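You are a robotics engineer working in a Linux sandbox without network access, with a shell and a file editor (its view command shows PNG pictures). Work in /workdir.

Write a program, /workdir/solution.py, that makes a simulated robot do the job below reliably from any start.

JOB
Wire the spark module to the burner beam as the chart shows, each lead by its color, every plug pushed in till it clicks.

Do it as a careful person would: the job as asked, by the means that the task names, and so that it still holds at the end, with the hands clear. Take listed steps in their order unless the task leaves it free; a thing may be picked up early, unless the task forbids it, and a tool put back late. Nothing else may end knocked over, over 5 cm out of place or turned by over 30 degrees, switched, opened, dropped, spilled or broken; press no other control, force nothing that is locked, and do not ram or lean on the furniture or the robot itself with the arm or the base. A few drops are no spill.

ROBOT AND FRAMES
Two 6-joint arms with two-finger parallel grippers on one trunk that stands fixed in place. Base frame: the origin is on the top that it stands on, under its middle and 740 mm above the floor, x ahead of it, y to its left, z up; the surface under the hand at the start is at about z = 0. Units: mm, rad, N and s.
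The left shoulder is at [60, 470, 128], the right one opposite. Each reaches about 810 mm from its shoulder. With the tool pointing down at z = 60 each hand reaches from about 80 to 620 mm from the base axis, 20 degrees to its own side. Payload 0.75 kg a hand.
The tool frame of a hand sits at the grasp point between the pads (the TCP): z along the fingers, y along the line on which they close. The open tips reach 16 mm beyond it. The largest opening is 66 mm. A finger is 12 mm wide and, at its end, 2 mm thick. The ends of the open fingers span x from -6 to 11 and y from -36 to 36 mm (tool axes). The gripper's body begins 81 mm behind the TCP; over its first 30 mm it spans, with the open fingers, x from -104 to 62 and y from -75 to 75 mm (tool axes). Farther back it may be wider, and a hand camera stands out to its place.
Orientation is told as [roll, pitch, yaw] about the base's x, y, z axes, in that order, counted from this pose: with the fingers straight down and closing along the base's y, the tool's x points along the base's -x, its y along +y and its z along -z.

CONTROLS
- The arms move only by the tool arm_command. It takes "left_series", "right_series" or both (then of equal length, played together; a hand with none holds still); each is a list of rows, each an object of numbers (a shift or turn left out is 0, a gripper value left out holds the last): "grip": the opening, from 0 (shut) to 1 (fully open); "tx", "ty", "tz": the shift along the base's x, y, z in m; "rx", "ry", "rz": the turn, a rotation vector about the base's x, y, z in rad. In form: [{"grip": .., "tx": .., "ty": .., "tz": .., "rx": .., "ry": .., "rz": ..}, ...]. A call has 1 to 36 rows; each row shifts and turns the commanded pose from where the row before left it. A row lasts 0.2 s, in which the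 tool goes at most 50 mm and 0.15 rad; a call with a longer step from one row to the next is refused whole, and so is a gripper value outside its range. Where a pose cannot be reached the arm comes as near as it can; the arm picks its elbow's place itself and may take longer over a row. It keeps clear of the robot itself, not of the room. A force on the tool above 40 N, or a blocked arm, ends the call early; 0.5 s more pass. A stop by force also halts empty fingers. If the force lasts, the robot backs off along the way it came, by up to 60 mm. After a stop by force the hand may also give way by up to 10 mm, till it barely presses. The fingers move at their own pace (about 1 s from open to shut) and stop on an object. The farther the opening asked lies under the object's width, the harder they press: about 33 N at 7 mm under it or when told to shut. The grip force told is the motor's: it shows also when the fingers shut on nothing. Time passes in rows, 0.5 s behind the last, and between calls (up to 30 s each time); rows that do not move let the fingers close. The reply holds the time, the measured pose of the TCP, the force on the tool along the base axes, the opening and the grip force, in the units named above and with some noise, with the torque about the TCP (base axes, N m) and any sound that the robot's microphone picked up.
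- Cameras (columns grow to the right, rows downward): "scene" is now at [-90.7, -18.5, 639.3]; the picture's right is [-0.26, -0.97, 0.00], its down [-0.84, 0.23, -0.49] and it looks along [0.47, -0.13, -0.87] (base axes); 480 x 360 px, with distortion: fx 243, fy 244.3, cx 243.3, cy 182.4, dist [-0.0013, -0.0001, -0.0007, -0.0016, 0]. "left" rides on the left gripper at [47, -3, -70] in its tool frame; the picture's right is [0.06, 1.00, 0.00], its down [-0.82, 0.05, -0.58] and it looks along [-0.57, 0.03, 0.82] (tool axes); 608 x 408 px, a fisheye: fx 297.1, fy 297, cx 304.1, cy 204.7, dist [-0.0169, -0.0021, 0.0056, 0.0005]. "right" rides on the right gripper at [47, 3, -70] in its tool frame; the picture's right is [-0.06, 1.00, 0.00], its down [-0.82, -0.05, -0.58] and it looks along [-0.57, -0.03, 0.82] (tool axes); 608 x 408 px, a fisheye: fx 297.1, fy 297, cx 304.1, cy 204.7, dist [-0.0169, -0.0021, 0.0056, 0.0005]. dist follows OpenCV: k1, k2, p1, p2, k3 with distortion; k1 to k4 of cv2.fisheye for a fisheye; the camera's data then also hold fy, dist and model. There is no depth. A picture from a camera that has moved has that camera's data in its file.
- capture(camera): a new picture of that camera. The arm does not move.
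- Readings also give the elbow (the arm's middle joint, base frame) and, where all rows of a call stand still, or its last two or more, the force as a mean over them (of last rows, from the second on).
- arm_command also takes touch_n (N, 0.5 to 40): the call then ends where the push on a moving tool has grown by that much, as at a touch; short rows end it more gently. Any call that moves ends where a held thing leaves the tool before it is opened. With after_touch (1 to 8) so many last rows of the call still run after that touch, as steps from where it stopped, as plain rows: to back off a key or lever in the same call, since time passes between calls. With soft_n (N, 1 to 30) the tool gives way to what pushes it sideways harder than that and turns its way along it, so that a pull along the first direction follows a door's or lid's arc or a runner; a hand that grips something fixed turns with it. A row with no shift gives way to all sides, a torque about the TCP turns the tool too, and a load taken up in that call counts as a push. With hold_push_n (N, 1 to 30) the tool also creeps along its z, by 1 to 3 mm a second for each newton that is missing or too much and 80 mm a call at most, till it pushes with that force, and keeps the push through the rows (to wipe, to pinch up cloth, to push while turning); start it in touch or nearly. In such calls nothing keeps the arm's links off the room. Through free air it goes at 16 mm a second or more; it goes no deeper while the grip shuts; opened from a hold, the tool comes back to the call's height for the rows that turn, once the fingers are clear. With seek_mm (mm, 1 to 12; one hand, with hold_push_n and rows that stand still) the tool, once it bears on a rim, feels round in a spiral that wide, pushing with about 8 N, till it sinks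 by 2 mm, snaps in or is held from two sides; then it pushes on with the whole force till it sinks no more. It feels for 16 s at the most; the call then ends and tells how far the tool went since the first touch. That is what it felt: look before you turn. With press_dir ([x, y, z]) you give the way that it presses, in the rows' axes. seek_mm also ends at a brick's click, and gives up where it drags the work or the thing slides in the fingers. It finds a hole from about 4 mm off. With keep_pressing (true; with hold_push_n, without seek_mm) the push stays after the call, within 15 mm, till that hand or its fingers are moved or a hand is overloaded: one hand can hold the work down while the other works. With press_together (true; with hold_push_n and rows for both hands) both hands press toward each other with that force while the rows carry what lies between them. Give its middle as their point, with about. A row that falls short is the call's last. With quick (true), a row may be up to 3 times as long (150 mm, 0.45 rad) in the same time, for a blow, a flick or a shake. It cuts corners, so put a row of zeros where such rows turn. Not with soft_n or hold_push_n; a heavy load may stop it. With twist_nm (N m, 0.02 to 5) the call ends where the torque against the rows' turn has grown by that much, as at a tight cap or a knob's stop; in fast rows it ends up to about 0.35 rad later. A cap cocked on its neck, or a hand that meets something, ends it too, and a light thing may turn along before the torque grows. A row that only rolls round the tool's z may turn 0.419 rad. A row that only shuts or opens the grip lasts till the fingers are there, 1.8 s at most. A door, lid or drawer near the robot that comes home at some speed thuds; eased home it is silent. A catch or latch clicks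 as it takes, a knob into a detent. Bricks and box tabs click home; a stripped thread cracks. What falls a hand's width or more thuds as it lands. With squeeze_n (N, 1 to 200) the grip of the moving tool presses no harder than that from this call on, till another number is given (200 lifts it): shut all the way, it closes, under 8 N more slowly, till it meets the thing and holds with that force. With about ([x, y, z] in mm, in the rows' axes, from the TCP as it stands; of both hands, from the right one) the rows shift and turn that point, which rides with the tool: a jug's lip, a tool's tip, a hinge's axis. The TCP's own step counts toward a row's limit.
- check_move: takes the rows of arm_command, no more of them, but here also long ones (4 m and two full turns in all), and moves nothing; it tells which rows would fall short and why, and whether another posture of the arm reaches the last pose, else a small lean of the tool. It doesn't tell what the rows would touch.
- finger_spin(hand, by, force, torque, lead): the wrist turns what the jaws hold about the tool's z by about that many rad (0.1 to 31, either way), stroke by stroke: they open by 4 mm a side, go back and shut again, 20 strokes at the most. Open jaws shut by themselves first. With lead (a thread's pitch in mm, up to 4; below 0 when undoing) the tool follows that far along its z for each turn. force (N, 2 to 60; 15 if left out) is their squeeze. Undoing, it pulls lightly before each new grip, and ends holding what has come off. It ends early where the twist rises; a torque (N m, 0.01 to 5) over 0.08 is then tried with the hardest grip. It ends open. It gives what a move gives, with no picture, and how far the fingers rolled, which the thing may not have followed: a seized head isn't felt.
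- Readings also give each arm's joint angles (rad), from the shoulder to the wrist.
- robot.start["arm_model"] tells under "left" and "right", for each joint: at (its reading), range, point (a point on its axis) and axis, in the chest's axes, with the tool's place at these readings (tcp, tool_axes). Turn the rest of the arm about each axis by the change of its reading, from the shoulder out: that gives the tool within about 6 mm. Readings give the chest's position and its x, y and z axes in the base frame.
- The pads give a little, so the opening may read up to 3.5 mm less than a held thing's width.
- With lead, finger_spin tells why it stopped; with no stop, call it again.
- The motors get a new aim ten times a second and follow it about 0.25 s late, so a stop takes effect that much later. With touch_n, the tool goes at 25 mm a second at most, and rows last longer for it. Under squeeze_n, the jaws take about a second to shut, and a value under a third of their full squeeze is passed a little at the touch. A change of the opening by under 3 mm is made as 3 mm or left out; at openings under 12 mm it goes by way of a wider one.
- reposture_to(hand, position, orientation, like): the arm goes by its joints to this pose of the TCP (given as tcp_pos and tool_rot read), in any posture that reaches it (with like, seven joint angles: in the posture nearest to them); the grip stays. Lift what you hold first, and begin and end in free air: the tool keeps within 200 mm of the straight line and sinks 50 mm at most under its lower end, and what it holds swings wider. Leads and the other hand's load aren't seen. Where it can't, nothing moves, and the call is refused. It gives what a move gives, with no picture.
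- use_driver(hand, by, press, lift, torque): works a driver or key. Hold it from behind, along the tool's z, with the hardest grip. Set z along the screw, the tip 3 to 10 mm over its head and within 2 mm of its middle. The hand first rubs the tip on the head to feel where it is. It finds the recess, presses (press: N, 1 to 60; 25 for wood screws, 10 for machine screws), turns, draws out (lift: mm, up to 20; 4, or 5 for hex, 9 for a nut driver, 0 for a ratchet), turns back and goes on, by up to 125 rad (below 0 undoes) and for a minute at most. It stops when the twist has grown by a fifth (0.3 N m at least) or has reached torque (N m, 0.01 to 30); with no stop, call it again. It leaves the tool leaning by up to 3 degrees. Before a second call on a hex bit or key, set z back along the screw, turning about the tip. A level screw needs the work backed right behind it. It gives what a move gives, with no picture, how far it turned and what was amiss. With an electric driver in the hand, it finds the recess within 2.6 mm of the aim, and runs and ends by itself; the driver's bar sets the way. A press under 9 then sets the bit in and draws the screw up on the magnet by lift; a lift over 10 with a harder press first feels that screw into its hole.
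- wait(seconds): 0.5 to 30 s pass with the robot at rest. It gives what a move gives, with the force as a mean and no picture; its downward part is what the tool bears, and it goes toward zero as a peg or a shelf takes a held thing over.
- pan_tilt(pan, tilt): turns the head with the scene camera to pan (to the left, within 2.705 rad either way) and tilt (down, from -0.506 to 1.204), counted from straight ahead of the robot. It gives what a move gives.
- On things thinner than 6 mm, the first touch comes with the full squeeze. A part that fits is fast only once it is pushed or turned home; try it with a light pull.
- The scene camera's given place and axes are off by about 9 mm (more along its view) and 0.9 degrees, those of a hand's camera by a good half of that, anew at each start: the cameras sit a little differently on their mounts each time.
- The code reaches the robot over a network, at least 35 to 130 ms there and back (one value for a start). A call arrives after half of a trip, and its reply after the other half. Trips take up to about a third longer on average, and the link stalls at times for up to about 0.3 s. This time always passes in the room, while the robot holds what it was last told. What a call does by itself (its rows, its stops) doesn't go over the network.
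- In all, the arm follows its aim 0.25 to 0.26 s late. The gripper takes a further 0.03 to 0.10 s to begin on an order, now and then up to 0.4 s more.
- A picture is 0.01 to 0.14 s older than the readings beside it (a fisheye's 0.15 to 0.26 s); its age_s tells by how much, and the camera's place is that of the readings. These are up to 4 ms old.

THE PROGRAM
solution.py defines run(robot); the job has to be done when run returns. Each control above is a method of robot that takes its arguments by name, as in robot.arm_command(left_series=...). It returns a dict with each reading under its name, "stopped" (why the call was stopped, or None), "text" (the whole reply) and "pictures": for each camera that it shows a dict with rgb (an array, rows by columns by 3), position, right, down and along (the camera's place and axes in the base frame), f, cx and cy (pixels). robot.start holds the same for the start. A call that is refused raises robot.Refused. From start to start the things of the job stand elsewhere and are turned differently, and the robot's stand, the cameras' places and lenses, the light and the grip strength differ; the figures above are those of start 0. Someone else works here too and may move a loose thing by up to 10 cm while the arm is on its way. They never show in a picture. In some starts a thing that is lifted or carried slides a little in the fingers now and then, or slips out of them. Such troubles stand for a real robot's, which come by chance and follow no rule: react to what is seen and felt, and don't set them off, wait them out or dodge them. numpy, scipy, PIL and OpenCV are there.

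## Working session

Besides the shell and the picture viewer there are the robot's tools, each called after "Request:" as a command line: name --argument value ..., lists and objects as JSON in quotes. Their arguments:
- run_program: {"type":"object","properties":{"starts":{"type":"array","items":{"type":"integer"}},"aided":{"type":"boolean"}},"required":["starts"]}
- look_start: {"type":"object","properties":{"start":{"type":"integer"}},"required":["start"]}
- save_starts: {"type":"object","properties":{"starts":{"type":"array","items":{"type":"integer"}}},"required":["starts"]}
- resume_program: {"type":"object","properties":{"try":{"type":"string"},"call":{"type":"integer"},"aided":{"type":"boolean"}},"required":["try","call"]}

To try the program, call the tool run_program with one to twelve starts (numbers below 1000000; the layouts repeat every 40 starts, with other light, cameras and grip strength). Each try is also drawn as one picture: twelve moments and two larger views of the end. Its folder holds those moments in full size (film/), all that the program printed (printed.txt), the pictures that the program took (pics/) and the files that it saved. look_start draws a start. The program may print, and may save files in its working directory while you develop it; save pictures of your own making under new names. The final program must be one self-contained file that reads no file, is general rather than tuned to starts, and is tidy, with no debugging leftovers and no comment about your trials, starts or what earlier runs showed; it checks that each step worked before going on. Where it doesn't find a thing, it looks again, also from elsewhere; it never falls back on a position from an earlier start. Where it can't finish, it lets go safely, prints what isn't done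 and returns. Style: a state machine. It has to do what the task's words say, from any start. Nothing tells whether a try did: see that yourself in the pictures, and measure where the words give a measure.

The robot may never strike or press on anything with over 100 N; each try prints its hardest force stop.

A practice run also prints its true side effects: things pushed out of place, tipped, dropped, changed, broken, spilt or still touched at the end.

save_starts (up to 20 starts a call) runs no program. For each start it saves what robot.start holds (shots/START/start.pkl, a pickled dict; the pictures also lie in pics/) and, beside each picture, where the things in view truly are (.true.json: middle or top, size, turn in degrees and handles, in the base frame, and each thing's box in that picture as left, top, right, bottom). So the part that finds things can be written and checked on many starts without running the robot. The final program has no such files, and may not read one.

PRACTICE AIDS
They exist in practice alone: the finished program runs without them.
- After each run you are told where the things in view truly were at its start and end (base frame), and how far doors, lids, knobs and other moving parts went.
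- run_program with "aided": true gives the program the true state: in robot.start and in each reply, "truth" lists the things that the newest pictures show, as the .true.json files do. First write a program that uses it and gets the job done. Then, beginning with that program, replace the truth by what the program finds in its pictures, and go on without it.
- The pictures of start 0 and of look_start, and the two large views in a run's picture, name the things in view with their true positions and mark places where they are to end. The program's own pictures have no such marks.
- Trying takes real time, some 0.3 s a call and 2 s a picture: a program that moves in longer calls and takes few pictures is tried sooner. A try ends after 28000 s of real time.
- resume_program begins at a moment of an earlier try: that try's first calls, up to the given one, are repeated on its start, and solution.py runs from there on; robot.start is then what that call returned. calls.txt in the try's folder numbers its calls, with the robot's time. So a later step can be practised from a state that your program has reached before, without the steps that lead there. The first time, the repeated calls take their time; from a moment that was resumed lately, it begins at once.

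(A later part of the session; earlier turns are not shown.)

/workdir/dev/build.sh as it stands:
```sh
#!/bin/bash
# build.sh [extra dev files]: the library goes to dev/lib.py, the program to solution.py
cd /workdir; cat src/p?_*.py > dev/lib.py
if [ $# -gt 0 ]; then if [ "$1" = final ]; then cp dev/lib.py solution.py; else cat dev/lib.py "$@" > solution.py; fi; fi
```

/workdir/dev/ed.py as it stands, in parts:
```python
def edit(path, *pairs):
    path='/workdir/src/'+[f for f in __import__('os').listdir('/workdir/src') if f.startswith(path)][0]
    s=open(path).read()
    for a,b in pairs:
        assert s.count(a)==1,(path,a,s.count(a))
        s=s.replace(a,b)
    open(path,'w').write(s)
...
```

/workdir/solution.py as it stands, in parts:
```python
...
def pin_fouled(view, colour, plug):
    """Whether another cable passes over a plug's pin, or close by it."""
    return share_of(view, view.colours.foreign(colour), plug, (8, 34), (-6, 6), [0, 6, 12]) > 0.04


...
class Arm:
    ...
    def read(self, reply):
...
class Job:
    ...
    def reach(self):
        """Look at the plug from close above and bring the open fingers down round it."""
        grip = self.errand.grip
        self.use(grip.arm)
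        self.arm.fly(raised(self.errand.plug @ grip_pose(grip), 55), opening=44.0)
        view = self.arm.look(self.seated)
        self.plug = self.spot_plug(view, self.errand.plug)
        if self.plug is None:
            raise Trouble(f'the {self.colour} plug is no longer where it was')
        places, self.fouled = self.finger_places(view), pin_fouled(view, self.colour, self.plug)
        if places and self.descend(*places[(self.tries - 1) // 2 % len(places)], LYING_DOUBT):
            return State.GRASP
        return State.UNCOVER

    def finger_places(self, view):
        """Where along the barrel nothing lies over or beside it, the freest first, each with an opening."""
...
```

```bash
cd /workdir; cat src/p3_leads.py; cat dev/debug.py; cat dev/ed.py
```

```text
# ---------------------------------------------------------------- leads and plugs

def lying(place, yaw):
    return frame([place[0], place[1], BARREL_RADIUS], turn(UP * yaw))


def yaw_of(pose):
    return np.arctan2(pose[1, 0], pose[0, 0])


def front_of_beam(points, margin=0.0):
    """Which points lie on the robot's side of the module and the beam."""
    x, y = points[..., 0], np.abs(points[..., 1])
    limit = np.where(y < MODULE_HALF_WIDTH + margin, 0, np.where(y < BEAM_HALF_WIDTH + 25, MODULE_DEPTH, 150))
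    return x < limit - margin


def ring_patches(view, colour):
    """The pixels where a ring round a beam socket could be mistaken for a plug of this colour."""
    patches = np.zeros(view.grey.shape, np.uint8)
    angles = np.arange(0, 6.2, 0.3)[:, None]
    circle = (RING_RADIUS + 2) * (np.cos(angles) * LEFT + np.sin(angles) * UP)
    for socket in SOCKETS:
        alike = colour == 'white' or (colour, socket.label) == ('yellow', 'GND')
        if alike and socket.part == 'beam' and (socket.place - view.eye) @ view.pose[:3, 2] > 20:
            cv2.fillPoly(patches, [np.int32(np.round(view.project(socket.place + circle)))], 1)
    return patches > 0


class Colours:
    """For each lead's colour, how strongly each pixel of a view shows it."""

    def __init__(self, view):
        self.ground = view.on_level(np.stack(np.indices(view.grey.shape)[::-1], -1), 0.0)
        self.table = ((view.open > 0) & front_of_beam(self.ground)
                      & (np.abs(self.ground[..., :2] - [-200, 0]) < [350, 650]).all(-1))
        rgb = cv2.GaussianBlur(view.rgb, (0, 0), 0.6)
        bare = self.table & (rgb.min(2) > 0.72 * rgb.max(2)) & (view.grey > 45)
        cast = np.median(rgb[bare], 0) if bare.sum() > 500 else np.full(3, 110, np.float32)
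        level = cast.mean()
        hue, saturation, value = np.moveaxis(cv2.cvtColor(rgb * level / cast, cv2.COLOR_RGB2HSV), 2, 0)
        chroma, pale = saturation * value, (1 - saturation) * value
        small = np.where(bare, pale, level)[::4, ::4].astype(np.uint8)
        around = cv2.resize(cv2.medianBlur(small, 25), hue.shape[::-1]).astype(np.float32)
        self.field = {'white': pale / (0.6 * around + 1)}
        self.mask = {'white': (pale > 1.22 * around) & (saturation < 0.25)}
        for colour, middle in HUES.items():
            off = np.abs((hue - middle + 180) % 360 - 180)
            self.field[colour] = chroma / level * np.clip((1.6 - off / (14 if middle < 90 else 30)) / 0.6, 0, 1)
            half = 0.4 * cv2.dilate(self.field[colour], np.ones((5, 5)))
            self.mask[colour] = (self.field[colour] > np.maximum(half, 0.25)) & (saturation > 0.33)
        self.vague = {colour: ring_patches(view, colour) for colour in COLOURS}
        for colour in COLOURS:
            self.mask[colour] &= ~self.vague[colour]
        self.in_shade = dict(self.mask, white=(pale > 0.65 * around) & (saturation < 0.25))

    def clutter(self):
        """All leads in a close view, with the shaded parts of the white one, which show only as ridges."""
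        pale, disk = self.field['white'], cv2.getStructuringElement(cv2.MORPH_ELLIPSE, (17, 17))
        ridges = pale > 1.15 * cv2.morphologyEx(pale, cv2.MORPH_OPEN, disk)
        white = ndimage.binary_propagation(without_specks(self.mask['white']), mask=ridges & self.in_shade['white'])
        return np.any([white, *self.mask.values()], 0) & self.table

    def foreign(self, colour):
        return np.any([mask for other, mask in self.mask.items() if other != colour], 0) & ~self.mask[colour]


def plug_outline(pose, eye, sided=None):
    """Points on a plug's silhouette, the outline's direction there, and points inside behind them."""
    local = carry(inv(pose), eye)
    near = unit(local * [0, 1, 1])
    side = np.cross(AHEAD, near)
    sided = local[0] if sided is None else sided
    graze = np.arccos(min(BARREL_RADIUS / (local @ near), 1))
    rows = []
    for end, shares in ((1, np.linspace(-0.75, 0.75, 11)), (-1, np.array([-0.88, -0.75, -0.62, 0.62, 0.75, 0.88]))):
        angles = np.pi - shares * (np.pi - graze) if end * sided > BARREL_HALF else shares * graze
        rows += [(end * BARREL_HALF, BARREL_RADIUS, angle, 0) for angle in angles]
    for angle in (-graze, graze):
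        rows += [(along, BARREL_RADIUS, angle, 1) for along in np.linspace(-11.5, 11.5, 8)]
    for angle in (-np.pi / 2, np.pi / 2):
        rows += [(along, radius, angle, 1) for along, radius in ((-21, 3.1), (-28, 2), (-32, 2), (-36, 2))]
    along, radius, angle, lengthwise = np.array(rows).T[:, :, None]
    spoke = np.cos(angle) * near + np.sin(angle) * side
    directions = np.where(lengthwise, AHEAD, np.cross(AHEAD, spoke))
    cores = np.where(lengthwise, along, 0.5 * along) * AHEAD
    return carry(pose, along * AHEAD + radius * spoke), directions @ pose[:3, :3].T, carry(pose, cores)


# The parts of a plug's outline, and the doubts about its expected x, y, z, yaw and tilt.
FRONT, BARREL, TAIL = slice(0, 11), slice(0, 33), slice(33, 41)
LYING_DOUBT = (4, 4, 2.5, 0.15, 0.08)
HELD_DOUBT = (1.5, 0.5, 0.4, 0.01, 0.018)
TILTED_DOUBT = (1.5, 0.5, 0.4, 0.02, 0.06)
SEATED_DOUBT = (6, 0.6, 0.4, 0.02, 0.02)


def plug_contour(view, pose):
    """The silhouette's pixel places, its outward normals, and which points no finger hides."""
    points, directions, cores = plug_outline(pose, view.eye)
    pixels, normals = outward(view, points, directions)
    normals *= np.sign(((pixels - view.project(cores)) * normals).sum(1))[:, None]
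    in_tool = carry(view.mount @ inv(view.pose), points)
    if np.linalg.norm(in_tool[0]) > 40:
        return pixels, normals, view.sees(pixels)
    sight = np.linspace(in_tool, 0.5 * (in_tool + view.mount[:3, 3]), 25)
    return pixels, normals, ~in_finger(sight, view.opening, 0.8).any(0)


def best_shift(view, colour, poses, reach):
    """Of the poses, each shifted by up to reach along and across, the one whose outline fits best."""
    field, vague = view.colours.field[colour], view.colours.vague[colour]
    shifts = np.mgrid[-reach[0]:reach[0] + 0.1:1.5, -reach[1]:reach[1] + 0.1:1.5, 0:1].reshape(3, -1).T
    options = []
    for pose in poses:
        pixels, normals, _ = plug_contour(view, pose)
        pixels = pixels + (view.project(carry(pose, shifts)) - view.project(pose[:3, 3]))[:, None]
        gap = max(1.5, 1.3 / view.grain(pose[:3, 3])) * normals
        falls = np.clip(sample(field, pixels - gap) - sample(field, pixels + gap), -0.2, 0.7)
        scores = np.where(hits(vague, pixels), 0.15, falls).mean(1)
        options.append((scores.max(), pose @ frame(shifts[scores.argmax()])))
    return max(options, key=lambda option: option[0])[1]


def fit_plug(view, colour, expected, start, spread):
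    """Fit a plug's pose to the edges of its colour; spread holds the doubts about the expected pose.

    Returns the pose and, for each outline point, whether it is in view and whether an edge bears it out.
    """
    def posed(state):
        return expected @ frame(state[:3], turn(UP * state[3]) @ turn(LEFT * state[4]))

    step = inv(expected) @ start
    inset = -0.12 if colour == 'white' else -0.35
    state = np.r_[step[:3, 3], yaw_of(step), -step[2, 0], 0]
    grain = view.grain(start[:3, 3])
    foreign, vague = view.colours.foreign(colour), view.colours.vague[colour]
    for reach in (2.0, 1.2, 0.8):
        sided = carry(inv(posed(state)), view.eye)[0]
        pixels, normals, shown = plug_contour(view, posed(state))
        edges, falls = find_edges(view.colours.field[colour], pixels, normals, max(1.5, round(reach / grain)))
        shown &= ~(hits(foreign, pixels - max(1.5, 0.8 / grain) * normals) | hits(vague, pixels) | hits(vague, edges))
        weights = shown * np.clip(falls / 0.15 - 0.3, 0, 1) / 0.3
        weights[TAIL] *= min(0.3 * grain, 1)

        def misses(state):
            outline = view.project(plug_outline(posed(state), view.eye, sided)[0])
            return ((outline - edges) * normals).sum(1) + inset + state[5]

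        state = estimate(np.zeros(6), np.diag([*spread, 0.08]) ** 2, lambda s: misses(s) * weights, state, 3)[0]
    return posed(state), shown, shown & (np.abs(misses(state)) < max(0.9, 0.6 / grain)) & (falls > 0.07)


def agreement(view, colour, fit, least):
    """How well a fit's outline and inside agree with the picture, if at least so many points should show."""
    pose, shown, borne = fit
    middle = view.project(pose[:3, 3])
    inside = middle + (plug_contour(view, pose)[0][BARREL] - middle) * np.array([0.3, 0.7])[:, None, None]
    clear = ~hits(view.colours.foreign(colour) | view.colours.vague[colour], inside)
    masks = view.colours.in_shade if distance(pose, view.pose) < 160 else view.colours.mask
    filling = hits(masks[colour], inside)[clear].sum() / max(clear.sum(), 0.5 * clear.size)
    return borne[BARREL].sum() / max(shown[BARREL].sum(), least) * min(filling / 0.9, 1)


def find_plugs(view, colour):
    """The plugs of one colour that lie on the table in this view, as (quality, pose), the best first."""
    colours = view.colours
    mask = cv2.morphologyEx((colours.mask[colour] & colours.table).astype(np.uint8), cv2.MORPH_CLOSE, np.ones((2, 2)))
    crossed = cv2.dilate(colours.foreign(colour).astype(np.uint8), np.ones((3, 3)))
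    mask |= cv2.morphologyEx(mask, cv2.MORPH_CLOSE, np.ones((9, 9))) & crossed
    grain = view.grain(colours.ground)
    thickness = cv2.distanceTransform(mask, cv2.DIST_L2, 5) * grain * (grain < 1.9)
    for plug in view.seated:
        thickness[plug_patch(view, plug, 1.5)] = 0
    plugs = []
    for _ in range(10):
        pixel = np.unravel_index(thickness.argmax(), thickness.shape)
        if thickness[pixel] < 3.6:
            break
        place = view.on_level(pixel[::-1], BARREL_RADIUS)
        start = best_shift(view, colour, [lying(place, yaw) for yaw in np.radians(np.arange(0, 360, 10))], (12, 3))
        pose, _, borne = fit = fit_plug(view, colour, start, start, (4, 4, 2.5, 0.2, 0.08))
        quality = agreement(view, colour, fit, 26)
        thickness[np.linalg.norm(colours.ground - colours.ground[pixel], axis=-1) < 7] = 0
        if quality > 0.4 and borne[FRONT].mean() > 0.15:
            plugs.append((quality + 0.2 * borne[TAIL].mean(), pose))
            cv2.fillConvexPoly(thickness, cv2.convexHull(np.int32(plug_contour(view, pose)[0][BARREL])), 0)
    plugs = best_first(plugs)
    return [plug for rank, plug in enumerate(plugs) if all(distance(plug[1], other) > 11 for _, other in plugs[:rank])]


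def best_first(plugs):
    return sorted(plugs, key=lambda plug: -plug[0])


def pooled(old, new):
    """The plugs of two views together; of a plug that both show, the better sighting is kept."""
    kept = []
    for plug in new:
        twin = min(old, key=lambda other: distance(other[1], plug[1]), default=None)
        if twin and distance(twin[1], plug[1]) < 22:
            old = [other for other in old if other is not twin]
            plug = best_first([plug, twin])[0]
        kept.append(plug)
    return best_first(old + kept)


def refit_plug(view, colour, expected, spread, reach, rises=(0,)):
    """Find a plug again close to where it is expected; None if the picture does not bear it out."""
    fit = fit_plug(view, colour, expected, expected, spread)
    quality = agreement(view, colour, fit, 9)
    if quality < 0.85:
        for rise in rises:
            start = best_shift(view, colour, [expected @ frame(axes=turn(LEFT * rise))], reach)
            other = fit_plug(view, colour, expected, start, spread)
            if agreement(view, colour, other, 9) > quality + 0.05:
                fit, quality = other, agreement(view, colour, other, 9)
    return fit[0] if quality > 0.5 else None


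def refit_held(view, colour, expected):
    """Find a plug in the fingers again; it is taken to have slid or tilted only if its outline demands that."""
    plug, shown, borne = fit_plug(view, colour, expected, expected, HELD_DOUBT)
    if borne[BARREL].sum() > 0.92 * max(shown[BARREL].sum(), 12):
        return plug
    plug = refit_plug(view, colour, expected, TILTED_DOUBT, (9, 0), (0, -0.2, 0.2))
    if plug is None or abs(plug[:3, 0] @ expected[:3, 2]) > 0.11:
        return plug
    return fit_plug(view, colour, expected, plug, HELD_DOUBT)[0]


def plug_patch(view, pose, margin):
    """The pixels that a plug covers with its pin and the start of its cable, widened by margin mm."""
    def rim(along, radius):
        angles = np.linspace(0, 2 * np.pi, 16)
        return np.c_[np.full(16, along), (radius + margin) * np.cos(angles), (radius + margin) * np.sin(angles)]

    patch = np.zeros(view.grey.shape, np.uint8)
    for rims in ([rim(BARREL_HALF + margin, BARREL_RADIUS), rim(-BARREL_HALF - margin, BARREL_RADIUS),
                  rim(BOOT_END - 15, CABLE_RADIUS)], [rim(BARREL_HALF, PIN_RADIUS), rim(PIN_TIP[0], PIN_RADIUS)]):
        hull = cv2.convexHull(np.int32(np.round(view.project(carry(pose, np.vstack(rims))))))
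        cv2.fillConvexPoly(patch, hull, 1)
    return patch > 0


def share_of(view, mask, pose, lengthwise, sideways, heights):
    """The share of a box in the pose's frame, given by its ranges, whose picture lies in the mask."""
    points = np.stack(np.meshgrid(np.linspace(*lengthwise, 13), np.linspace(*sideways, 13), heights), -1)
    return hits(mask, view.project(carry(pose, points))).mean()


def trace_cable(view, colour, plug):
    """Frames along a plug's cable, 5 mm apart, each with x toward the plug; hidden parts are bridged."""
    place, yaw = carry(plug, BOOT_END * AHEAD), yaw_of(plug)
    bends, foreign = np.linspace(-0.4, 0.4, 17), view.colours.foreign(colour)
    course, seen, doubt = [], 0, 0.0
    while len(course) < MIDDLE_STEP + 13 and doubt < 7:
        place[2] = max(place[2] - 0.5, CABLE_RADIUS)
        probes = place - np.array([heading(yaw + bend) for bend in bends])[:, None] * np.arange(3, 16, 3)[:, None]
        strength = np.minimum(sample(view.colours.field[colour], view.project(probes)), 2).mean(1)
        yaw += bends[(ndimage.gaussian_filter1d(strength, 1.5, mode='nearest') - 0.1 * np.abs(bends)).argmax()]
        place = place - 5 * heading(yaw)
        course.append(frame(place, turn(UP * yaw)))
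        pixels = view.project(carry(course[-1], [0 * LEFT, 3 * LEFT, -3 * LEFT]))
        doubt += 0.3 if hits(foreign, pixels).any() else 1
        if view.sees(pixels)[0] and hits(view.colours.mask[colour], pixels)[0]:
            seen, doubt = len(course), 0.0
    return course[:seen]


def without_specks(mask):
    """A colour's mask without the small patches where two other colours blend into it."""
    labels = ndimage.label(ndimage.binary_opening(mask, np.ones((2, 2))), np.ones((3, 3)))[0]
    return (labels > 0) & (np.bincount(labels.ravel())[labels] > 50)


def lying_across(view, colour, plug, course):
    """The colours of the leads that lie on top of a plug or of the course of its cable."""
    places = np.array([carry(plug, BARREL_HALF * AHEAD), plug[:3, 3], carry(plug, BOOT_END * AHEAD)]
                      + [spot[:3, 3] for spot in course])
    pixels = view.project(np.linspace(places[:-1], places[1:], 10, endpoint=False))
    hidden = view.sees(pixels) & ~hits(view.colours.mask[colour], pixels)
    return {other for other in COLOURS if (hidden & hits(without_specks(view.colours.mask[other]), pixels)).sum() > 3}


def pin_fouled(view, colour, plug):
    """Whether another cable passes over a plug's pin, or close by it."""
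    return share_of(view, view.colours.foreign(colour), plug, (8, 34), (-6, 6), [0, 6, 12]) > 0.04


def between_pads(view, colour):
    """How much of the room between an open finger and a plug is taken by a cable of another hue."""
    tool, half = view.pose @ inv(view.mount), view.opening / 2
    others = view.colours.foreign(colour) & ~view.colours.mask['white'] & (view.open > 0)
    return max(share_of(view, others, tool, (-4, 12), (side * (half - 6), side * half), [10, 15]) for side in (1, -1))


def pinched_alone(view, colour):
    """Whether the cable between the fingertips shows this colour and no other; a white one shows no hue."""
    tool = view.pose @ inv(view.mount)
    shares = {hue: share_of(view, view.colours.mask[hue], tool, (8, 20), (-2.5, 2.5), [13]) for hue in HUES}
    return shares.pop(colour, 1) > 0.1 and max(shares.values()) < 0.25


def cables_beside(view, colour, spot, widths, aside=0.0):
    """How much of other cables, or of this one's other half, lies within each width of a spot, summed up."""
    points = np.mgrid[-14:14.1:2, -26:26.1:1, 0:1].reshape(3, -1).T
    pixels, across = view.project(carry(spot, points)), points[:, 1]
    taken = hits(view.colours.foreign(colour), pixels) | (hits(view.colours.mask[colour], pixels) & (abs(across) > 7))
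    return sum(taken[abs(across - aside) <= width].mean() for width in widths)


def refit_cable(view, colour, spot):
    """The frame on the cable that this view shows closest to the spot; None if there is none."""
    pixels = np.argwhere(view.colours.mask[colour] & (view.open > 0))[:, ::-1]
    points = carry(inv(spot), view.on_level(pixels, spot[2, 3]))[:, :2]
    points = points[(np.abs(points) < [13, 17]).all(1)]
    nearest = min(points, key=np.linalg.norm, default=(0, 0))
    along, across = points[np.abs(points[:, 1] - nearest[1]) < 5 + 0.4 * np.abs(points[:, 0] - nearest[0])].T
    if len(along) < 60 or np.ptp(along) < 6:
        return None
    slope, offset = np.polyfit(along, across, 1)
    return spot @ frame(offset * LEFT, turn(UP * np.clip(slope, -0.4, 0.4)))


# ---------------------------------------------------------------- the chart

def label_score(box, label):
    """How well a label fits the white lettering in a box of the chart."""
    half_width, height = (28, 15.5) if len(label) > 1 else (14, 23)
    return max(cv2.matchTemplate(box, render(Drawing(label, share * height), (half_width, 13), 1.0, (1.2, 1.2)),
                                 cv2.TM_CCOEFF_NORMED).max() for share in (0.92, 1, 1.08))


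def read_chart(view):
    """The two sockets for each colour as the chart shows them, or None if this view does not tell."""
    pixels = view.upright(CHART_MIDDLE, 260, 170, 1.0, CHART_LEAN)
    grey = sample(view.grey, pixels)
    down, across = np.abs(np.mgrid[-100:101, -42:43])
    pattern = np.float32((across > CHART_BOX[0]) | (np.abs(wrap(2 * np.pi * down / CHART_ROW_PITCH))
                                                    > 2 * np.pi * CHART_BOX[1] / CHART_ROW_PITCH))
    fits = cv2.matchTemplate(grey, pattern, cv2.TM_CCOEFF_NORMED)
    columns, ends = [], []
    for part, half in zip(('module', 'beam'), np.array_split(np.arange(fits.shape[1]), 2)):
        top, left = np.unravel_index(fits[:, half].argmax(), fits[:, half].shape)
        boxes = [(half[left] + 42, top + 100 + round(row * CHART_ROW_PITCH)) for row in range(-2, 3)]
        sockets = [socket for socket in SOCKETS if socket.part == part]
        scores = np.array([[label_score(grey[y - 17:y + 18, x - 33:x + 34], socket.label) for socket in sockets]
                           for x, y in boxes])
        rows, picks = linear_sum_assignment(-scores)
        if scores[rows, picks].min() < 0.55:
            return None
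        columns.append(np.array(boxes))
        ends.append([sockets[pick] for pick in picks])
    strengths = []
    for left, right in zip(*columns):
        line = np.linspace(left, right, 40)[7:-7, None] + [[0, below] for below in range(-2, 17)]
        strengths.append([np.median(np.ptp(sample(sample(view.colours.field[colour], pixels), line), axis=1))
                          for colour in HUES] + [0.2])
    rows, picks = linear_sum_assignment(strengths, maximize=True)
    if np.array(strengths)[rows, picks].min() < 0.2:
        return None
    return {COLOURS[pick]: pair for pick, pair in zip(picks, zip(*ends))}


# ================================================================ development wrapper
import pickle as _pk, time as _tm, traceback as _tb
np.set_printoptions(precision=1, suppress=True, linewidth=220)
_LOG = []; _SNAP = {}; _G = {'n': 0, 'pic': 0, 'truth': None, 'job': None, 't0': _tm.time(), 'sim': 0}
_OUT = open('trace.txt', 'w')
def _p(*a):
    print(*a, file=_OUT, flush=True)
class _Robot:
    def __init__(s, r): s.r = r; s.start = r.start; s.Refused = r.Refused
    def __getattr__(s, k):
        f = getattr(s.r, k)
        def g(**kw):
            rep = f(**kw); _G['n'] += 1; _G['rep'] = rep
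            _G['sim'] = rep.get('time_s', _G['sim'])
            if rep.get('pictures'):
                _G['pic'] += 1; _G['truth'] = rep.get('truth')
                _G['raw'] = {c: {a: b for a, b in p.items() if a != 'rgb'} for c, p in rep['pictures'].items()}
            if rep.get('heard'): _p('     HEARD', rep['heard'])
            if rep.get('stopped'): _p('     STOPPED', rep['stopped'])
            return rep
        return g
def _pose(T): return f"{T[:3,3]} y{np.degrees(yaw_of(T)):.1f} r{np.degrees(np.arcsin(T[2,0])):.1f}"
def _truth(colour):
    return ' '.join(f"T{t['centre']} y{t['yaw']+90:.0f} r{t['tilt']-90:.0f}" for t in (_G['truth'] or []) if t['name'] == colour + ' plug')
def _wrap(owner, name, after):
    f = getattr(owner, name) if not isinstance(owner, dict) else owner[name]
    def g(*a, **k):
        r = f(*a, **k); after(r, *a, **k); return r
    if isinstance(owner, dict): owner[name] = g
    else: setattr(owner, name, g)
def _moved(r, arm, *goals, **k):
    s, w = difference(goals[-1], arm.pose)
    _p(f"   #{_G['n']} {arm.side[0]} mv {goals[-1][:3,3]} err {s} rot {np.degrees(w)} F {arm.force} w {arm.opening} {k.get('push') or ''} st {arm.strain(arm.angles):.2f}")
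_MOV = []
_move0 = Arm.move
def _move(arm, *goals, **k):
    d = dict(side=arm.side, start=arm.angles, way0=arm.lag.way.copy(), aim0=arm.aim, path=arm.route(goals, k.get('pace', 42.0)), k=k, state=_G.get('state'), work=arm.locator.parts()[1], w=arm.opening)
    _move0(arm, *goals, **k)
    d.update(n=_G['n'], end=arm.angles, way=arm.lag.way.copy(), aim=arm.aim, force=arm.force, torque=_G['rep'][arm.side + '_wrist_torque']); _MOV.append(d); _moved(None, arm, *goals, **k)
Arm.move = _move
_wrap(Arm, 'grip', lambda r, arm, o: _p(f"   #{_G['n']} grip {o} -> {arm.opening}"))
_look0 = Arm.look
def _look(arm, seated=(), held=None):
    b = arm.pose; t = _tm.process_time(); pre = (arm.locator.state.copy(), arm.locator.cover.copy()); v = _look0(arm, seated, held)
    _p(f"   #{_G['n']} pic{_G['pic']} {arm.side[0]} marks {len(v.marks)} jump {difference(b, arm.pose)[0]} cpu {_tm.process_time()-t:.1f}")
    _LOG.append(dict(n=_G['n'], pic=_G['pic'], side=arm.side, raw=_G['raw'][arm.side], pose=v.pose, mount=v.mount, opening=v.opening, marks=v.marks, seated=[tuple(s) for s in seated],
                     held=held, truth=_G['truth'], angles=arm.angles, pre=pre, work=arm.locator.parts()[1], fits=[], state=_G.get('state'), colour=_G['job'].colour))
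    return v
Arm.look = _look
def _refit(r, view, colour, expected, *a):
    _LOG[-1]['fits'].append((colour, expected, r, a))
    _p('     refit', colour, 'NONE' if r is None else _pose(r) + f" d {(inv(expected) @ r)[:3,3]}", _truth(colour))
_wrap(globals(), 'refit_plug', _refit)
_wrap(globals(), 'refit_held', lambda r, v, c, e: _LOG[-1]['fits'].append((c, e, r, 'held')))
def _found(r, view, colour):
    for q, T in r: _LOG[-1]['fits'].append((colour, None, T, q))
    if _G.get('state') != 'calibrate': _p('     found', colour, [f"{q:.2f} " + _pose(T) for q, T in r], _truth(colour))
_wrap(globals(), 'find_plugs', _found)
_wrap(globals(), 'fit_mount', lambda r, *a: _p('     mount', r[0][:3, 3], '%.2f' % r[1]))
_wrap(globals(), 'read_chart', lambda r, v: _p('     chart', r and {c: (a.label, b.label) for c, (a, b) in r.items()}))
_wrap(Job, 'check_hold', lambda r, j: _p('     pin', j.pin_offset() if j.errand.socket else '', 'held', j.held[:3, 3], 'vs first', *[x * k for x, k in zip(difference(j.first_hold, j.held), (1, 57.3))]))
_wrap(Job, 'protrusion', lambda r, j, s, c: _p('     gap', c, s[:2], '%.1f' % r))
_wrap(globals(), 'lying_across', lambda r, v, c, p, course: (_p('     across', c, r, 'steps', len(course)), _LOG[-1].setdefault('courses', []).append(course)))
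_wrap(globals(), 'refit_cable', lambda r, v, c, s: _p('     cable', c, 'NONE' if r is None else _pose(r) + f" d {(inv(s) @ r)[:3,3]}"))
def _state(name):
    f = getattr(Job, name)
    def g(job):
        _G['state'] = name
        _p(f"{name.upper()} {job.colour} #{_G['n']} sim {_G['sim']:.0f} real {_tm.time()-_G['t0']:.0f}")
        if name in ('choose', 'uncover', 'inspect'):
            _SNAP[_G['n'], name] = _pk.dumps(dict(n=_G['n'], arms=[{k: v for k, v in vars(a).items() if k not in ('robot', 'locator', 'chain', 'lag')} | {'lagv': {k: v for k, v in vars(a.lag).items() if k != 'chain'}} | {'loc': {k: v for k, v in vars(a.locator).items() if k != 'chain'}} for a in job.arms],
                          arm=job.arm.side, chart={c: [tuple(s) for s in p] for c, p in job.chart.items()}, seated=[tuple(s) for s in job.seated], sightings=job.sightings, under=job.under, colour=job.colour, plug=job.plug, state=name))
        try: r = f(job)
        except Trouble as e: _p('  TROUBLE', e); raise
        if name == 'plan' and r == State.REACH:
            e = job.errand; _p('   errand', e.grip.arm.side, e.grip.pitch, e.grip.flipped, _pose(e.plug), '->', e.socket and e.socket[:2], _pose(e.target), 'roll %.2f' % e.target[2, 1])
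        if name == 'survey' and r == State.SHIFT:
            h = job.haul; g = h.pinch.grip; _p('   errand haul', job.colour, g.arm.side, g.pitch, g.flipped, h.pinch.step, _pose(h.pinch.spot), '->', _pose(h.target))
        if name == 'calibrate':
            for c, s in job.sightings.items(): _p('   ', c, [_pose(T) for T in s])
            for a in job.arms: _p('   ', a.side, np.degrees(a.locator.state[:6]), a.locator.state[6:9], np.degrees(a.locator.state[9]))
        return r
    setattr(Job, name, g)
for _s in State: _state(_s.name.lower())
_LIMIT = None
def run(robot):
    job = _G['job'] = Job(_Robot(robot))
    try: job.run()
    except Exception: _tb.print_exc(); _p(_tb.format_exc())
    finally:
        _pk.dump(_LOG, open('log.pkl', 'wb')); _pk.dump(_SNAP, open('snaps.pkl', 'wb')); _pk.dump((_MOV, {k: v for k, v in robot.start.items() if k != 'pictures'}), open('moves.pkl', 'wb'))
        print('calls', _G['n'], 'pics', _G['pic'], 'sim', _G['sim'], 'real %.0f' % (_tm.time() - _G['t0']), ' '.join(f"{getattr(k, 'name', getattr(k, 'label', k))}:{v}" for k, v in job.attempts.items() if type(k) is not tuple and getattr(k, 'name', '') in ('', 'SHIFT', 'UNCOVER', 'RECOVER', 'RESEAT', 'LAY_DOWN', 'PUSH')))
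def edit(path, *pairs):
    path='/workdir/src/'+[f for f in __import__('os').listdir('/workdir/src') if f.startswith(path)][0]
    s=open(path).read()
    for a,b in pairs:
        assert s.count(a)==1,(path,a,s.count(a))
        s=s.replace(a,b)
    open(path,'w').write(s)
def between(path,a,b,new):
    path='/workdir/src/'+[f for f in __import__('os').listdir('/workdir/src') if f.startswith(path)][0]
    s=open(path).read();i=s.index(a);j=s.index(b,i);open(path,'w').write(s[:i]+new+s[j:])
```

```bash
cd /workdir/dev; python - <<'E'
from ed import *
edit('p5',("""        places, self.fouled = self.finger_places(view), pin_fouled(view, self.colour, self.plug)
        view = places and""","""        self.fouled = pin_fouled(view, self.colour, self.plug)
        places = [] if self.fouled and self.tries < 3 else self.finger_places(view)
        view = places and"""))
E
./build.sh dev/debug.py; cd ..; python -c "import ast;ast.parse(open('solution.py').read())"; cat dev/seq.py | head -30
```

```text
import glob,re,sys
for f in sorted(glob.glob(f'/workdir/runs/{sys.argv[1]}_*/trace.txt'),key=lambda f:int(f.split('start')[1].split('/')[0])%40):
    n=int(f.split('start')[1].split('/')[0]);out=[];cur=None
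    for l in open(f):
        m=re.match(r'([A-Z_]+) (\w+) #(\d+)',l)
        if m:
            if m[1]=='SURVEY': cur=[m[2][0],set()];out.append(cur)
            elif m[1] in('SHIFT','UNCOVER','LAY_DOWN','RELEASE','RECOVER','RESEAT'): out.append({'SHIFT':'S','UNCOVER':'U','LAY_DOWN':'L','RELEASE':'+','RECOVER':'!','RESEAT':'R'}[m[1]])
        m=re.match(r'\s+across \w+ (\{.*\})',l)
        if m: cur[1]|={c[0] for c in eval(m[1])}
        m=re.search(r'HEARD (\w+)',l)
        if m and m[1]!='snap': out.append(f'[{m[1]}]')
    s='';last=None
    for o in out:
        if isinstance(o,str): s+=o
        else:
            s+=(' '+o[0] if o[0]!=last else '')+('<'+''.join(sorted(o[1]))+'>' if o[1] else '');last=o[0]
    print(n%40,n,s[:130])
```

Request:
run_program --starts '[4073,34,4113,4114,4137,4133,4147,4121,4141,4153]' --aided true

```text
start 4073: the program ran to its end; ended at 930 s after 492 calls; force stops 0; side effects: none; picture: runs/034_start4073/film.png
truly, at the start (base frame, mm): red lead middle [310.0, 54.0, 4.0]; red plug middle [428.0, 85.0, 7.0], turned -95.0 degrees; red plug middle [422.0, 6.0, 7.0], turned -95.0 degrees; yellow lead middle [336.0, -366.0, 3.0]; yellow plug middle [456.0, -334.0, 7.0], turned -94.0 degrees; yellow plug middle [450.0, -414.0, 7.0], turned -94.0 degrees; blue lead middle [226.0, -36.0, 3.0]; blue plug middle [335.0, 21.0, 7.0], turned -82.0 degrees; blue plug middle [347.0, -59.0, 7.0], turned -82.0 degrees; white lead middle [326.0, -253.0, 3.0]; white plug middle [432.0, -190.0, 7.0], turned -78.0 degrees; white plug middle [449.0, -268.0, 7.0], turned -78.0 degrees; green lead middle [328.0, 201.0, 3.0]; green plug middle [410.0, 294.0, 7.0], turned -60.0 degrees; green plug middle [450.0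, 225.0, 7.0], turned -60.0 degrees
truly, at the end (base frame, mm): red lead middle [388.0, 94.0, 15.0]; red plug middle [509.0, 195.0, 32.0], turned -90.0 degrees; red plug middle [477.0, -16.0, 32.0], turned -90.0 degrees; yellow lead middle [379.0, 75.0, 16.0]; yellow plug middle [509.0, 115.0, 32.0], turned -90.0 degrees; yellow plug middle [477.0, 18.0, 32.0], turned -90.0 degrees; blue lead middle [383.0, -172.0, 14.0]; white lead middle [396.0, -182.0, 18.0]; white plug middle [477.0, -50.0, 32.0], turned -90.0 degrees; white plug middle [509.0, -305.0, 32.0], turned -90.0 degrees; green lead middle [380.0, -163.0, 17.0]
All leads are plugged in as the chart shows.
calls 492 pics 161 sim 929.8 real 1761 blue:4 red:2 PUSH:10 UNCOVER:2 white:3 SHIFT:3 yellow:5 LAY_DOWN:2 green:4

start 34: the program ran to its end; ended at 915 s after 489 calls; force stops 0; side effects: none; picture: runs/034_start34/film.png
truly, at the start (base frame, mm): red lead middle [320.0, 20.0, 3.0]; red plug middle [436.0, -21.0, 7.0], turned -129.0 degrees; red plug middle [387.0, -83.0, 7.0], turned -128.0 degrees; yellow lead middle [235.0, -281.0, 3.0]; yellow plug middle [356.0, -304.0, 7.0], turned -119.0 degrees; yellow plug middle [317.0, -373.0, 7.0], turned -119.0 degrees; blue lead middle [242.0, 122.0, 4.0]; blue plug middle [366.0, 108.0, 7.0], turned -114.0 degrees; blue plug middle [331.0, 38.0, 7.0], turned -115.0 degrees; white lead middle [351.0, -159.0, 3.0]; white plug middle [474.0, -155.0, 7.0], turned -107.0 degrees; white plug middle [451.0, -231.0, 7.0], turned -107.0 degrees; green lead middle [251.0, 234.0, 3.0]; green plug middle [359.0, 294.0, 7.0], turned -80.0 degrees; green plug middle [373.0, 215.0, 7.0], turned -80.0 degrees
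truly, at the end (base frame, mm): red lead middle [388.0, 97.0, 15.0]; red plug middle [509.0, 195.0, 32.0], turned -90.0 degrees; red plug middle [477.0, -16.0, 32.0], turned -90.0 degrees; yellow lead middle [380.0, 81.0, 17.0]; yellow plug middle [509.0, 115.0, 32.0], turned -90.0 degrees; yellow plug middle [477.0, 18.0, 32.0], turned -90.0 degrees; blue lead middle [382.0, -170.0, 15.0]; blue plug middle [477.0, -84.0, 32.0], turned -90.0 degrees; blue plug middle [509.0, -235.0, 32.0], turned -90.0 degrees; white lead middle [396.0, -183.0, 15.0]; white plug middle [477.0, -50.0, 32.0], turned -90.0 degrees; white plug middle [509.0, -305.0, 32.0], turned -90.0 degrees; green lead middle [380.0, -163.0, 17.0]; green plug middle [477.0, -118.0, 32.0], turned -90.0 degrees; green plug middle [509.0, -170.0, 32.0], turned -90.0 degrees
All leads are plugged in as the chart shows.
calls 489 pics 155 sim 915.1 real 1662 red:4 white:2 PUSH:10 blue:5 SHIFT:3 UNCOVER:3 LAY_DOWN:1 yellow:4 green:3

start 4113: the program ran to its end; ended at 890 s after 465 calls; force stops 0; side effects: none; picture: runs/034_start4113/film.png
truly, at the start (base frame, mm): red lead middle [310.0, 54.0, 4.0]; red plug middle [428.0, 85.0, 7.0], turned -95.0 degrees; red plug middle [422.0, 6.0, 7.0], turned -95.0 degrees; yellow lead middle [336.0, -366.0, 3.0]; yellow plug middle [456.0, -334.0, 7.0], turned -94.0 degrees; yellow plug middle [450.0, -414.0, 7.0], turned -94.0 degrees; blue lead middle [226.0, -36.0, 3.0]; blue plug middle [335.0, 21.0, 7.0], turned -82.0 degrees; blue plug middle [347.0, -59.0, 7.0], turned -82.0 degrees; white lead middle [326.0, -253.0, 3.0]; white plug middle [432.0, -190.0, 7.0], turned -78.0 degrees; white plug middle [449.0, -268.0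, 7.0], turned -78.0 degrees; green lead middle [328.0, 201.0, 3.0]; green plug middle [410.0, 294.0, 7.0], turned -60.0 degrees; green plug middle [450.0, 225.0, 7.0], turned -60.0 degrees
truly, at the end (base frame, mm): red lead middle [389.0, 93.0, 14.0]; red plug middle [509.0, 195.0, 32.0], turned -90.0 degrees; red plug middle [477.0, -16.0, 32.0], turned -90.0 degrees; yellow lead middle [379.0, 76.0, 16.0]; yellow plug middle [509.0, 115.0, 32.0], turned -90.0 degrees; yellow plug middle [477.0, 18.0, 32.0], turned -90.0 degrees; blue lead middle [383.0, -173.0, 14.0]; blue plug middle [477.0, -84.0, 32.0], turned -90.0 degrees; blue plug middle [509.0, -235.0, 32.0], turned -90.0 degrees; white lead middle [396.0, -182.0, 18.0]; white plug middle [477.0, -50.0, 32.0], turned -90.0 degrees; white plug middle [509.0, -305.0, 32.0], turned -90.0 degrees; green lead middle [380.0, -163.0, 17.0]; green plug middle [477.0, -118.0, 32.0], turned -90.0 degrees; green plug middle [509.0, -170.0, 32.0], turned -90.0 degrees
UNCOVER: the fingers have not closed on the blue cable alone
UNCOVER: the fingers have not closed on the blue cable alone
All leads are plugged in as the chart shows.
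calls 465 pics 148 sim 889.7 real 1657 blue:5 red:2 PUSH:10 UNCOVER:3 RECOVER:2 white:3 SHIFT:3 yellow:3 green:4

start 4114: the program ran to its end; ended at 951 s after 516 calls; force stops 1, the hardest at 40 N; side effects: none; picture: runs/034_start4114/film.png
truly, at the start (base frame, mm): red lead middle [320.0, 20.0, 3.0]; red plug middle [436.0, -21.0, 7.0], turned -129.0 degrees; red plug middle [387.0, -83.0, 7.0], turned -128.0 degrees; yellow lead middle [235.0, -281.0, 3.0]; yellow plug middle [356.0, -304.0, 7.0], turned -119.0 degrees; yellow plug middle [317.0, -373.0, 7.0], turned -119.0 degrees; blue lead middle [242.0, 122.0, 4.0]; blue plug middle [366.0, 108.0, 7.0], turned -114.0 degrees; blue plug middle [331.0, 38.0, 7.0], turned -115.0 degrees; white lead middle [351.0, -159.0, 3.0]; white plug middle [474.0, -155.0, 7.0], turned -107.0 degrees; white plug middle [451.0, -231.0, 7.0], turned -107.0 degrees; green lead middle [251.0, 234.0, 3.0]; green plug middle [359.0, 294.0, 7.0], turned -80.0 degrees; green plug middle [373.0, 215.0, 7.0], turned -80.0 degrees
truly, at the end (base frame, mm): red lead middle [388.0, 97.0, 15.0]; red plug middle [509.0, 195.0, 32.0], turned -90.0 degrees; red plug middle [477.0, -16.0, 32.0], turned -90.0 degrees; yellow lead middle [380.0, 81.0, 16.0]; yellow plug middle [509.0, 115.0, 32.0], turned -90.0 degrees; yellow plug middle [477.0, 18.0, 32.0], turned -90.0 degrees; blue lead middle [382.0, -170.0, 16.0]; blue plug middle [477.0, -84.0, 32.0], turned -90.0 degrees; blue plug middle [509.0, -235.0, 32.0], turned -90.0 degrees; white lead middle [396.0, -183.0, 16.0]; white plug middle [477.0, -50.0, 32.0], turned -90.0 degrees; white plug middle [509.0, -305.0, 32.0], turned -90.0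 degrees; green lead middle [380.0, -162.0, 18.0]; green plug middle [477.0, -118.0, 32.0], turned -90.0 degrees; green plug middle [509.0, -170.0, 32.0], turned -90.0 degrees
All leads are plugged in as the chart shows.
calls 516 pics 161 sim 950.8 real 1703 red:5 white:2 PUSH:10 blue:5 SHIFT:3 UNCOVER:4 LAY_DOWN:1 yellow:4 green:3

start 4137: the program ran to its end; ended at 881 s after 467 calls; force stops 0; side effects: none; picture: runs/034_start4137/film.png
truly, at the start (base frame, mm): red lead middle [255.0, -87.0, 4.0]; red plug middle [377.0, -82.0, 6.0], turned -106.0 degrees; red plug middle [355.0, -159.0, 7.0], turned -106.0 degrees; yellow lead middle [167.0, -291.0, 4.0]; yellow plug middle [286.0, -317.0, 7.0], turned -123.0 degrees; yellow plug middle [246.0, -387.0, 7.0], turned -122.0 degrees; blue lead middle [169.0, -29.0, 3.0]; blue plug middle [292.0, -15.0, 7.0], turned -102.0 degrees; blue plug middle [275.0, -93.0, 7.0], turned -102.0 degrees; white lead middle [254.0, -252.0, 3.0]; white plug middle [365.0, -198.0, 7.0], turned -83.0 degrees; white plug middle [375.0, -278.0, 7.0], turned -83.0 degrees; green lead middle [260.0, 237.0, 3.0]; green plug middle [382.0, 260.0, 7.0], turned -98.0 degrees; green plug middle [370.0, 181.0, 7.0], turned -98.0 degrees
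truly, at the end (base frame, mm): red lead middle [338.0, 46.0, 15.0]; red plug middle [459.0, 145.0, 32.0], turned -90.0 degrees; red plug middle [427.0, -66.0, 32.0], turned -90.0 degrees; yellow lead middle [330.0, 31.0, 16.0]; yellow plug middle [459.0, 65.0, 32.0], turned -90.0 degrees; yellow plug middle [427.0, -32.0, 32.0], turned -90.0 degrees; blue lead middle [333.0, -222.0, 14.0]; blue plug middle [427.0, -134.0, 32.0], turned -90.0 degrees; blue plug middle [459.0, -285.0, 32.0], turned -90.0 degrees; white lead middle [345.0, -232.0, 18.0]; white plug middle [427.0, -100.0, 32.0], turned -90.0 degrees; white plug middle [459.0, -355.0, 32.0], turned -91.0 degrees; green lead middle [331.0, -215.0, 17.0]; green plug middle [427.0, -168.0, 32.0], turned -90.0 degrees; green plug middle [459.0, -220.0, 32.0], turned -90.0 degrees
All leads are plugged in as the chart shows.
calls 467 pics 149 sim 880.7 real 1654 red:2 PUSH:10 white:4 blue:3 UNCOVER:2 yellow:4 SHIFT:3 green:4 LAY_DOWN:1

start 4133: the program ran to its end; ended at 871 s after 460 calls; force stops 0; side effects: none; picture: runs/034_start4133/film.png
truly, at the start (base frame, mm): red lead middle [311.0, 64.0, 3.0]; red plug middle [439.0, 90.0, 7.0], turned -112.0 degrees; red plug middle [408.0, 16.0, 7.0], turned -112.0 degrees; yellow lead middle [185.0, -192.0, 3.0]; yellow plug middle [304.0, -161.0, 7.0], turned -94.0 degrees; yellow plug middle [298.0, -241.0, 7.0], turned -95.0 degrees; blue lead middle [212.0, 141.0, 4.0]; blue plug middle [318.0, 204.0, 7.0], turned -79.0 degrees; blue plug middle [335.0, 124.0, 7.0], turned -79.0 degrees; white lead middle [315.0, -131.0, 3.0]; white plug middle [432.0, -91.0, 7.0], turned -90.0 degrees; white plug middle [432.0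, -171.0, 7.0], turned -90.0 degrees; green lead middle [295.0, 161.0, 3.0]; green plug middle [365.0, 262.0, 7.0], turned -52.0 degrees; green plug middle [413.0, 198.0, 7.0], turned -52.0 degrees
truly, at the end (base frame, mm): red lead middle [390.0, 183.0, 15.0]; red plug middle [509.0, 295.0, 32.0], turned -90.0 degrees; red plug middle [477.0, 84.0, 32.0], turned -90.0 degrees; yellow lead middle [380.0, 180.0, 16.0]; yellow plug middle [509.0, 215.0, 32.0], turned -90.0 degrees; yellow plug middle [477.0, 118.0, 32.0], turned -89.0 degrees; blue lead middle [382.0, -68.0, 15.0]; blue plug middle [477.0, 16.0, 32.0], turned -90.0 degrees; blue plug middle [509.0, -135.0, 32.0], turned -90.0 degrees; white lead middle [396.0, -83.0, 15.0]; white plug middle [477.0, 50.0, 32.0], turned -89.0 degrees; white plug middle [509.0, -205.0, 32.0], turned -90.0 degrees; green lead middle [378.0, -53.0, 17.0]; green plug middle [477.0, -18.0, 32.0], turned -90.0 degrees; green plug middle [509.0, -70.0, 32.0], turned -90.0 degrees
All leads are plugged in as the chart shows.
calls 460 pics 144 sim 871.0 real 1637 red:2 PUSH:10 white:2 blue:4 SHIFT:3 UNCOVER:3 green:3 yellow:5

start 4147: the program ran to its end; ended at 988 s after 487 calls; force stops 0; side effects: none; picture: runs/034_start4147/film.png
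truly, at the start (base frame, mm): red lead middle [312.0, -6.0, 4.0]; red plug middle [433.0, -32.0, 6.0], turned -121.0 degrees; red plug middle [391.0, -100.0, 6.0], turned -121.0 degrees; yellow lead middle [346.0, -323.0, 3.0]; yellow plug middle [470.0, -329.0, 7.0], turned -112.0 degrees; yellow plug middle [440.0, -403.0, 7.0], turned -112.0 degrees; blue lead middle [277.0, 53.0, 3.0]; blue plug middle [391.0, 103.0, 7.0], turned -86.0 degrees; blue plug middle [396.0, 24.0, 7.0], turned -88.0 degrees; white lead middle [353.0, -138.0, 3.0]; white plug middle [473.0, -167.0, 7.0], turned -122.0 degrees; white plug middle [431.0, -234.0, 7.0], turned -122.0 degrees; green lead middle [323.0, 247.0, 3.0]; green plug middle [444.0, 273.0, 7.0], turned -97.0 degrees; green plug middle [434.0, 193.0, 7.0], turned -97.0 degrees
truly, at the end (base frame, mm): red lead middle [388.0, 96.0, 15.0]; red plug middle [509.0, 195.0, 32.0], turned -89.0 degrees; red plug middle [477.0, -16.0, 32.0], turned -90.0 degrees; yellow lead middle [379.0, 81.0, 16.0]; yellow plug middle [508.0, 115.0, 32.0], turned -90.0 degrees; yellow plug middle [477.0, 18.0, 32.0], turned -90.0 degrees; blue lead middle [382.0, -168.0, 15.0]; blue plug middle [477.0, -84.0, 32.0], turned -90.0 degrees; blue plug middle [509.0, -235.0, 32.0], turned -90.0 degrees; white lead middle [396.0, -183.0, 15.0]; white plug middle [477.0, -50.0, 32.0], turned -90.0 degrees; white plug middle [509.0, -305.0, 32.0], turned -90.0 degrees; green lead middle [380.0, -163.0, 17.0]; green plug middle [477.0, -118.0, 32.0], turned -90.0 degrees; green plug middle [509.0, -170.0, 32.0], turned -90.0 degrees
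All leads are plugged in as the chart shows.
calls 487 pics 155 sim 988.3 real 1803 red:5 white:3 SHIFT:5 PUSH:10 blue:4 UNCOVER:2 yellow:3 green:3

start 4121: the program ran to its end; ended at 1282 s after 708 calls; force stops 0; side effects: none; picture: runs/034_start4121/film.png
truly, at the start (base frame, mm): red lead middle [211.0, -62.0, 3.0]; red plug middle [333.0, -47.0, 7.0], turned -102.0 degrees; red plug middle [317.0, -125.0, 7.0], turned -102.0 degrees; yellow lead middle [261.0, -300.0, 4.0]; yellow plug middle [373.0, -247.0, 6.0], turned -84.0 degrees; yellow plug middle [382.0, -327.0, 6.0], turned -84.0 degrees; blue lead middle [227.0, 54.0, 4.0]; blue plug middle [343.0, 73.0, 6.0], turned -98.0 degrees; blue plug middle [343.0, 26.0, 7.0], turned -87.0 degrees; white lead middle [247.0, -253.0, 3.0]; white plug middle [359.0, -201.0, 7.0], turned -84.0 degrees; white plug middle [368.0, -281.0, 7.0], turned -84.0 degrees; green lead middle [297.0, 70.0, 3.0]; green plug middle [405.0, 127.0, 7.0], turned -84.0 degrees; green plug middle [421.0, 48.0, 7.0], turned -81.0 degrees
truly, at the end (base frame, mm): red lead middle [338.0, 47.0, 16.0]; red plug middle [459.0, 145.0, 32.0], turned -90.0 degrees; red plug middle [427.0, -66.0, 32.0], turned -90.0 degrees; yellow lead middle [329.0, 28.0, 17.0]; yellow plug middle [459.0, 65.0, 32.0], turned -90.0 degrees; yellow plug middle [427.0, -32.0, 32.0], turned -90.0 degrees; blue lead middle [331.0, -218.0, 18.0]; blue plug middle [427.0, -134.0, 32.0], turned -90.0 degrees; blue plug middle [459.0, -285.0, 32.0], turned -90.0 degrees; white lead middle [345.0, -233.0, 18.0]; white plug middle [427.0, -100.0, 32.0], turned -90.0 degrees; white plug middle [459.0, -355.0, 32.0],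 turned -90.0 degrees; green lead middle [330.0, -208.0, 14.0]; green plug middle [427.0, -168.0, 32.0], turned -90.0 degrees; green plug middle [459.0, -220.0, 32.0], turned -90.0 degrees
UNCOVER: there is no hold on the blue cable
UNCOVER: there is no hold on the blue cable
UNCOVER: there is no hold on the blue cable
UNCOVER: there is no hold on the blue cable
UNCOVER: there is no hold on the blue cable
UNCOVER: there is no hold on the blue cable
UNCOVER: there is no hold on the blue cable
UNCOVER: there is no hold on the blue cable
UNCOVER: there is no hold on the blue cable
UNCOVER: there is no hold on the blue cable
UNCOVER: there is no hold on the blue cable
UNCOVER: there is no hold on the blue cable
UNCOVER: there is no hold on the blue cable
UNCOVER: there is no hold on the blue cable
UNCOVER: there is no hold on the blue cable
UNCOVER: there is no hold on the blue cable
UNCOVER: there is no hold on the blue cable
UNCOVER: there is no room for the blue plug
All leads are plugged in as the chart shows.
calls 708 pics 224 sim 1282.1 real 2088 white:4 red:2 PUSH:10 blue:28 SHIFT:3 UNCOVER:20 RECOVER:18 LAY_DOWN:5 green:3 yellow:2

start 4141: the program ran to its end; ended at 907 s after 481 calls; force stops 0; side effects: none; picture: runs/034_start4141/film.png
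truly, at the start (base frame, mm): red lead middle [311.0, -163.0, 3.0]; red plug middle [420.0, -112.0, 7.0], turned -86.0 degrees; red plug middle [435.0, -191.0, 7.0], turned -86.0 degrees; yellow lead middle [279.0, -273.0, 4.0]; yellow plug middle [402.0, -281.0, 7.0], turned -110.0 degrees; yellow plug middle [371.0, -353.0, 7.0], turned -115.0 degrees; blue lead middle [220.0, 97.0, 3.0]; blue plug middle [344.0, 101.0, 7.0], turned -107.0 degrees; blue plug middle [320.0, 24.0, 7.0], turned -107.0 degrees; white lead middle [258.0, -199.0, 5.0]; white plug middle [379.0, -156.0, 6.0], turned -83.0 degrees; white plug middle [370.0, -225.0, 7.0], turned -81.0 degrees; green lead middle [367.0, 293.0, 3.0]; green plug middle [488.0, 316.0, 7.0], turned -98.0 degrees; green plug middle [477.0, 236.0, 7.0], turned -98.0 degrees
truly, at the end (base frame, mm): red lead middle [388.0, 96.0, 14.0]; red plug middle [509.0, 195.0, 32.0], turned -90.0 degrees; red plug middle [477.0, -16.0, 32.0], turned -90.0 degrees; yellow lead middle [379.0, 79.0, 16.0]; yellow plug middle [509.0, 115.0, 32.0], turned -90.0 degrees; yellow plug middle [477.0, 18.0, 32.0], turned -90.0 degrees; blue lead middle [390.0, -184.0, 14.0]; blue plug middle [477.0, -84.0, 32.0], turned -90.0 degrees; blue plug middle [509.0, -235.0, 32.0], turned -90.0 degrees; white lead middle [396.0, -185.0, 18.0]; white plug middle [477.0, -50.0, 32.0], turned -90.0 degrees; white plug middle [509.0, -305.0, 32.0], turned -90.0 degrees; green lead middle [381.0, -165.0, 17.0]; green plug middle [477.0, -118.0, 32.0], turned -89.0 degrees; green plug middle [509.0, -170.0, 32.0], turned -90.0 degrees
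All leads are plugged in as the chart shows.
calls 481 pics 158 sim 906.7 real 1726 white:3 red:3 SHIFT:4 PUSH:10 blue:3 yellow:3 green:4 UNCOVER:1

start 4153: the program ran to its end; ended at 826 s after 441 calls; force stops 0; side effects: none; picture: runs/034_start4153/film.png
truly, at the start (base frame, mm): red lead middle [310.0, 54.0, 4.0]; red plug middle [428.0, 85.0, 7.0], turned -95.0 degrees; red plug middle [422.0, 6.0, 7.0], turned -95.0 degrees; yellow lead middle [336.0, -366.0, 3.0]; yellow plug middle [456.0, -334.0, 7.0], turned -94.0 degrees; yellow plug middle [450.0, -414.0, 7.0], turned -94.0 degrees; blue lead middle [226.0, -36.0, 3.0]; blue plug middle [335.0, 21.0, 7.0], turned -82.0 degrees; blue plug middle [347.0, -59.0, 7.0], turned -82.0 degrees; white lead middle [326.0, -253.0, 3.0]; white plug middle [432.0, -190.0, 7.0], turned -78.0 degrees; white plug middle [449.0, -268.0, 7.0], turned -78.0 degrees; green lead middle [328.0, 201.0, 3.0]; green plug middle [410.0, 294.0, 7.0], turned -60.0 degrees; green plug middle [450.0, 225.0, 7.0], turned -60.0 degrees
truly, at the end (base frame, mm): red lead middle [388.0, 95.0, 15.0]; red plug middle [509.0, 195.0, 32.0], turned -90.0 degrees; red plug middle [477.0, -16.0, 32.0], turned -90.0 degrees; yellow lead middle [379.0, 76.0, 16.0]; yellow plug middle [509.0, 115.0, 32.0], turned -90.0 degrees; yellow plug middle [477.0, 18.0, 32.0], turned -90.0 degrees; blue lead middle [382.0, -171.0, 13.0]; blue plug middle [477.0, -84.0, 32.0], turned -90.0 degrees; white lead middle [396.0, -182.0, 18.0]; white plug middle [477.0, -50.0, 32.0], turned -90.0 degrees; white plug middle [509.0, -305.0, 32.0], turned -90.0 degrees; green lead middle [380.0, -163.0, 17.0]
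All leads are plugged in as the chart shows.
calls 441 pics 141 sim 826.3 real 1537 blue:4 red:2 PUSH:10 UNCOVER:2 white:3 SHIFT:3 yellow:3 green:4
```

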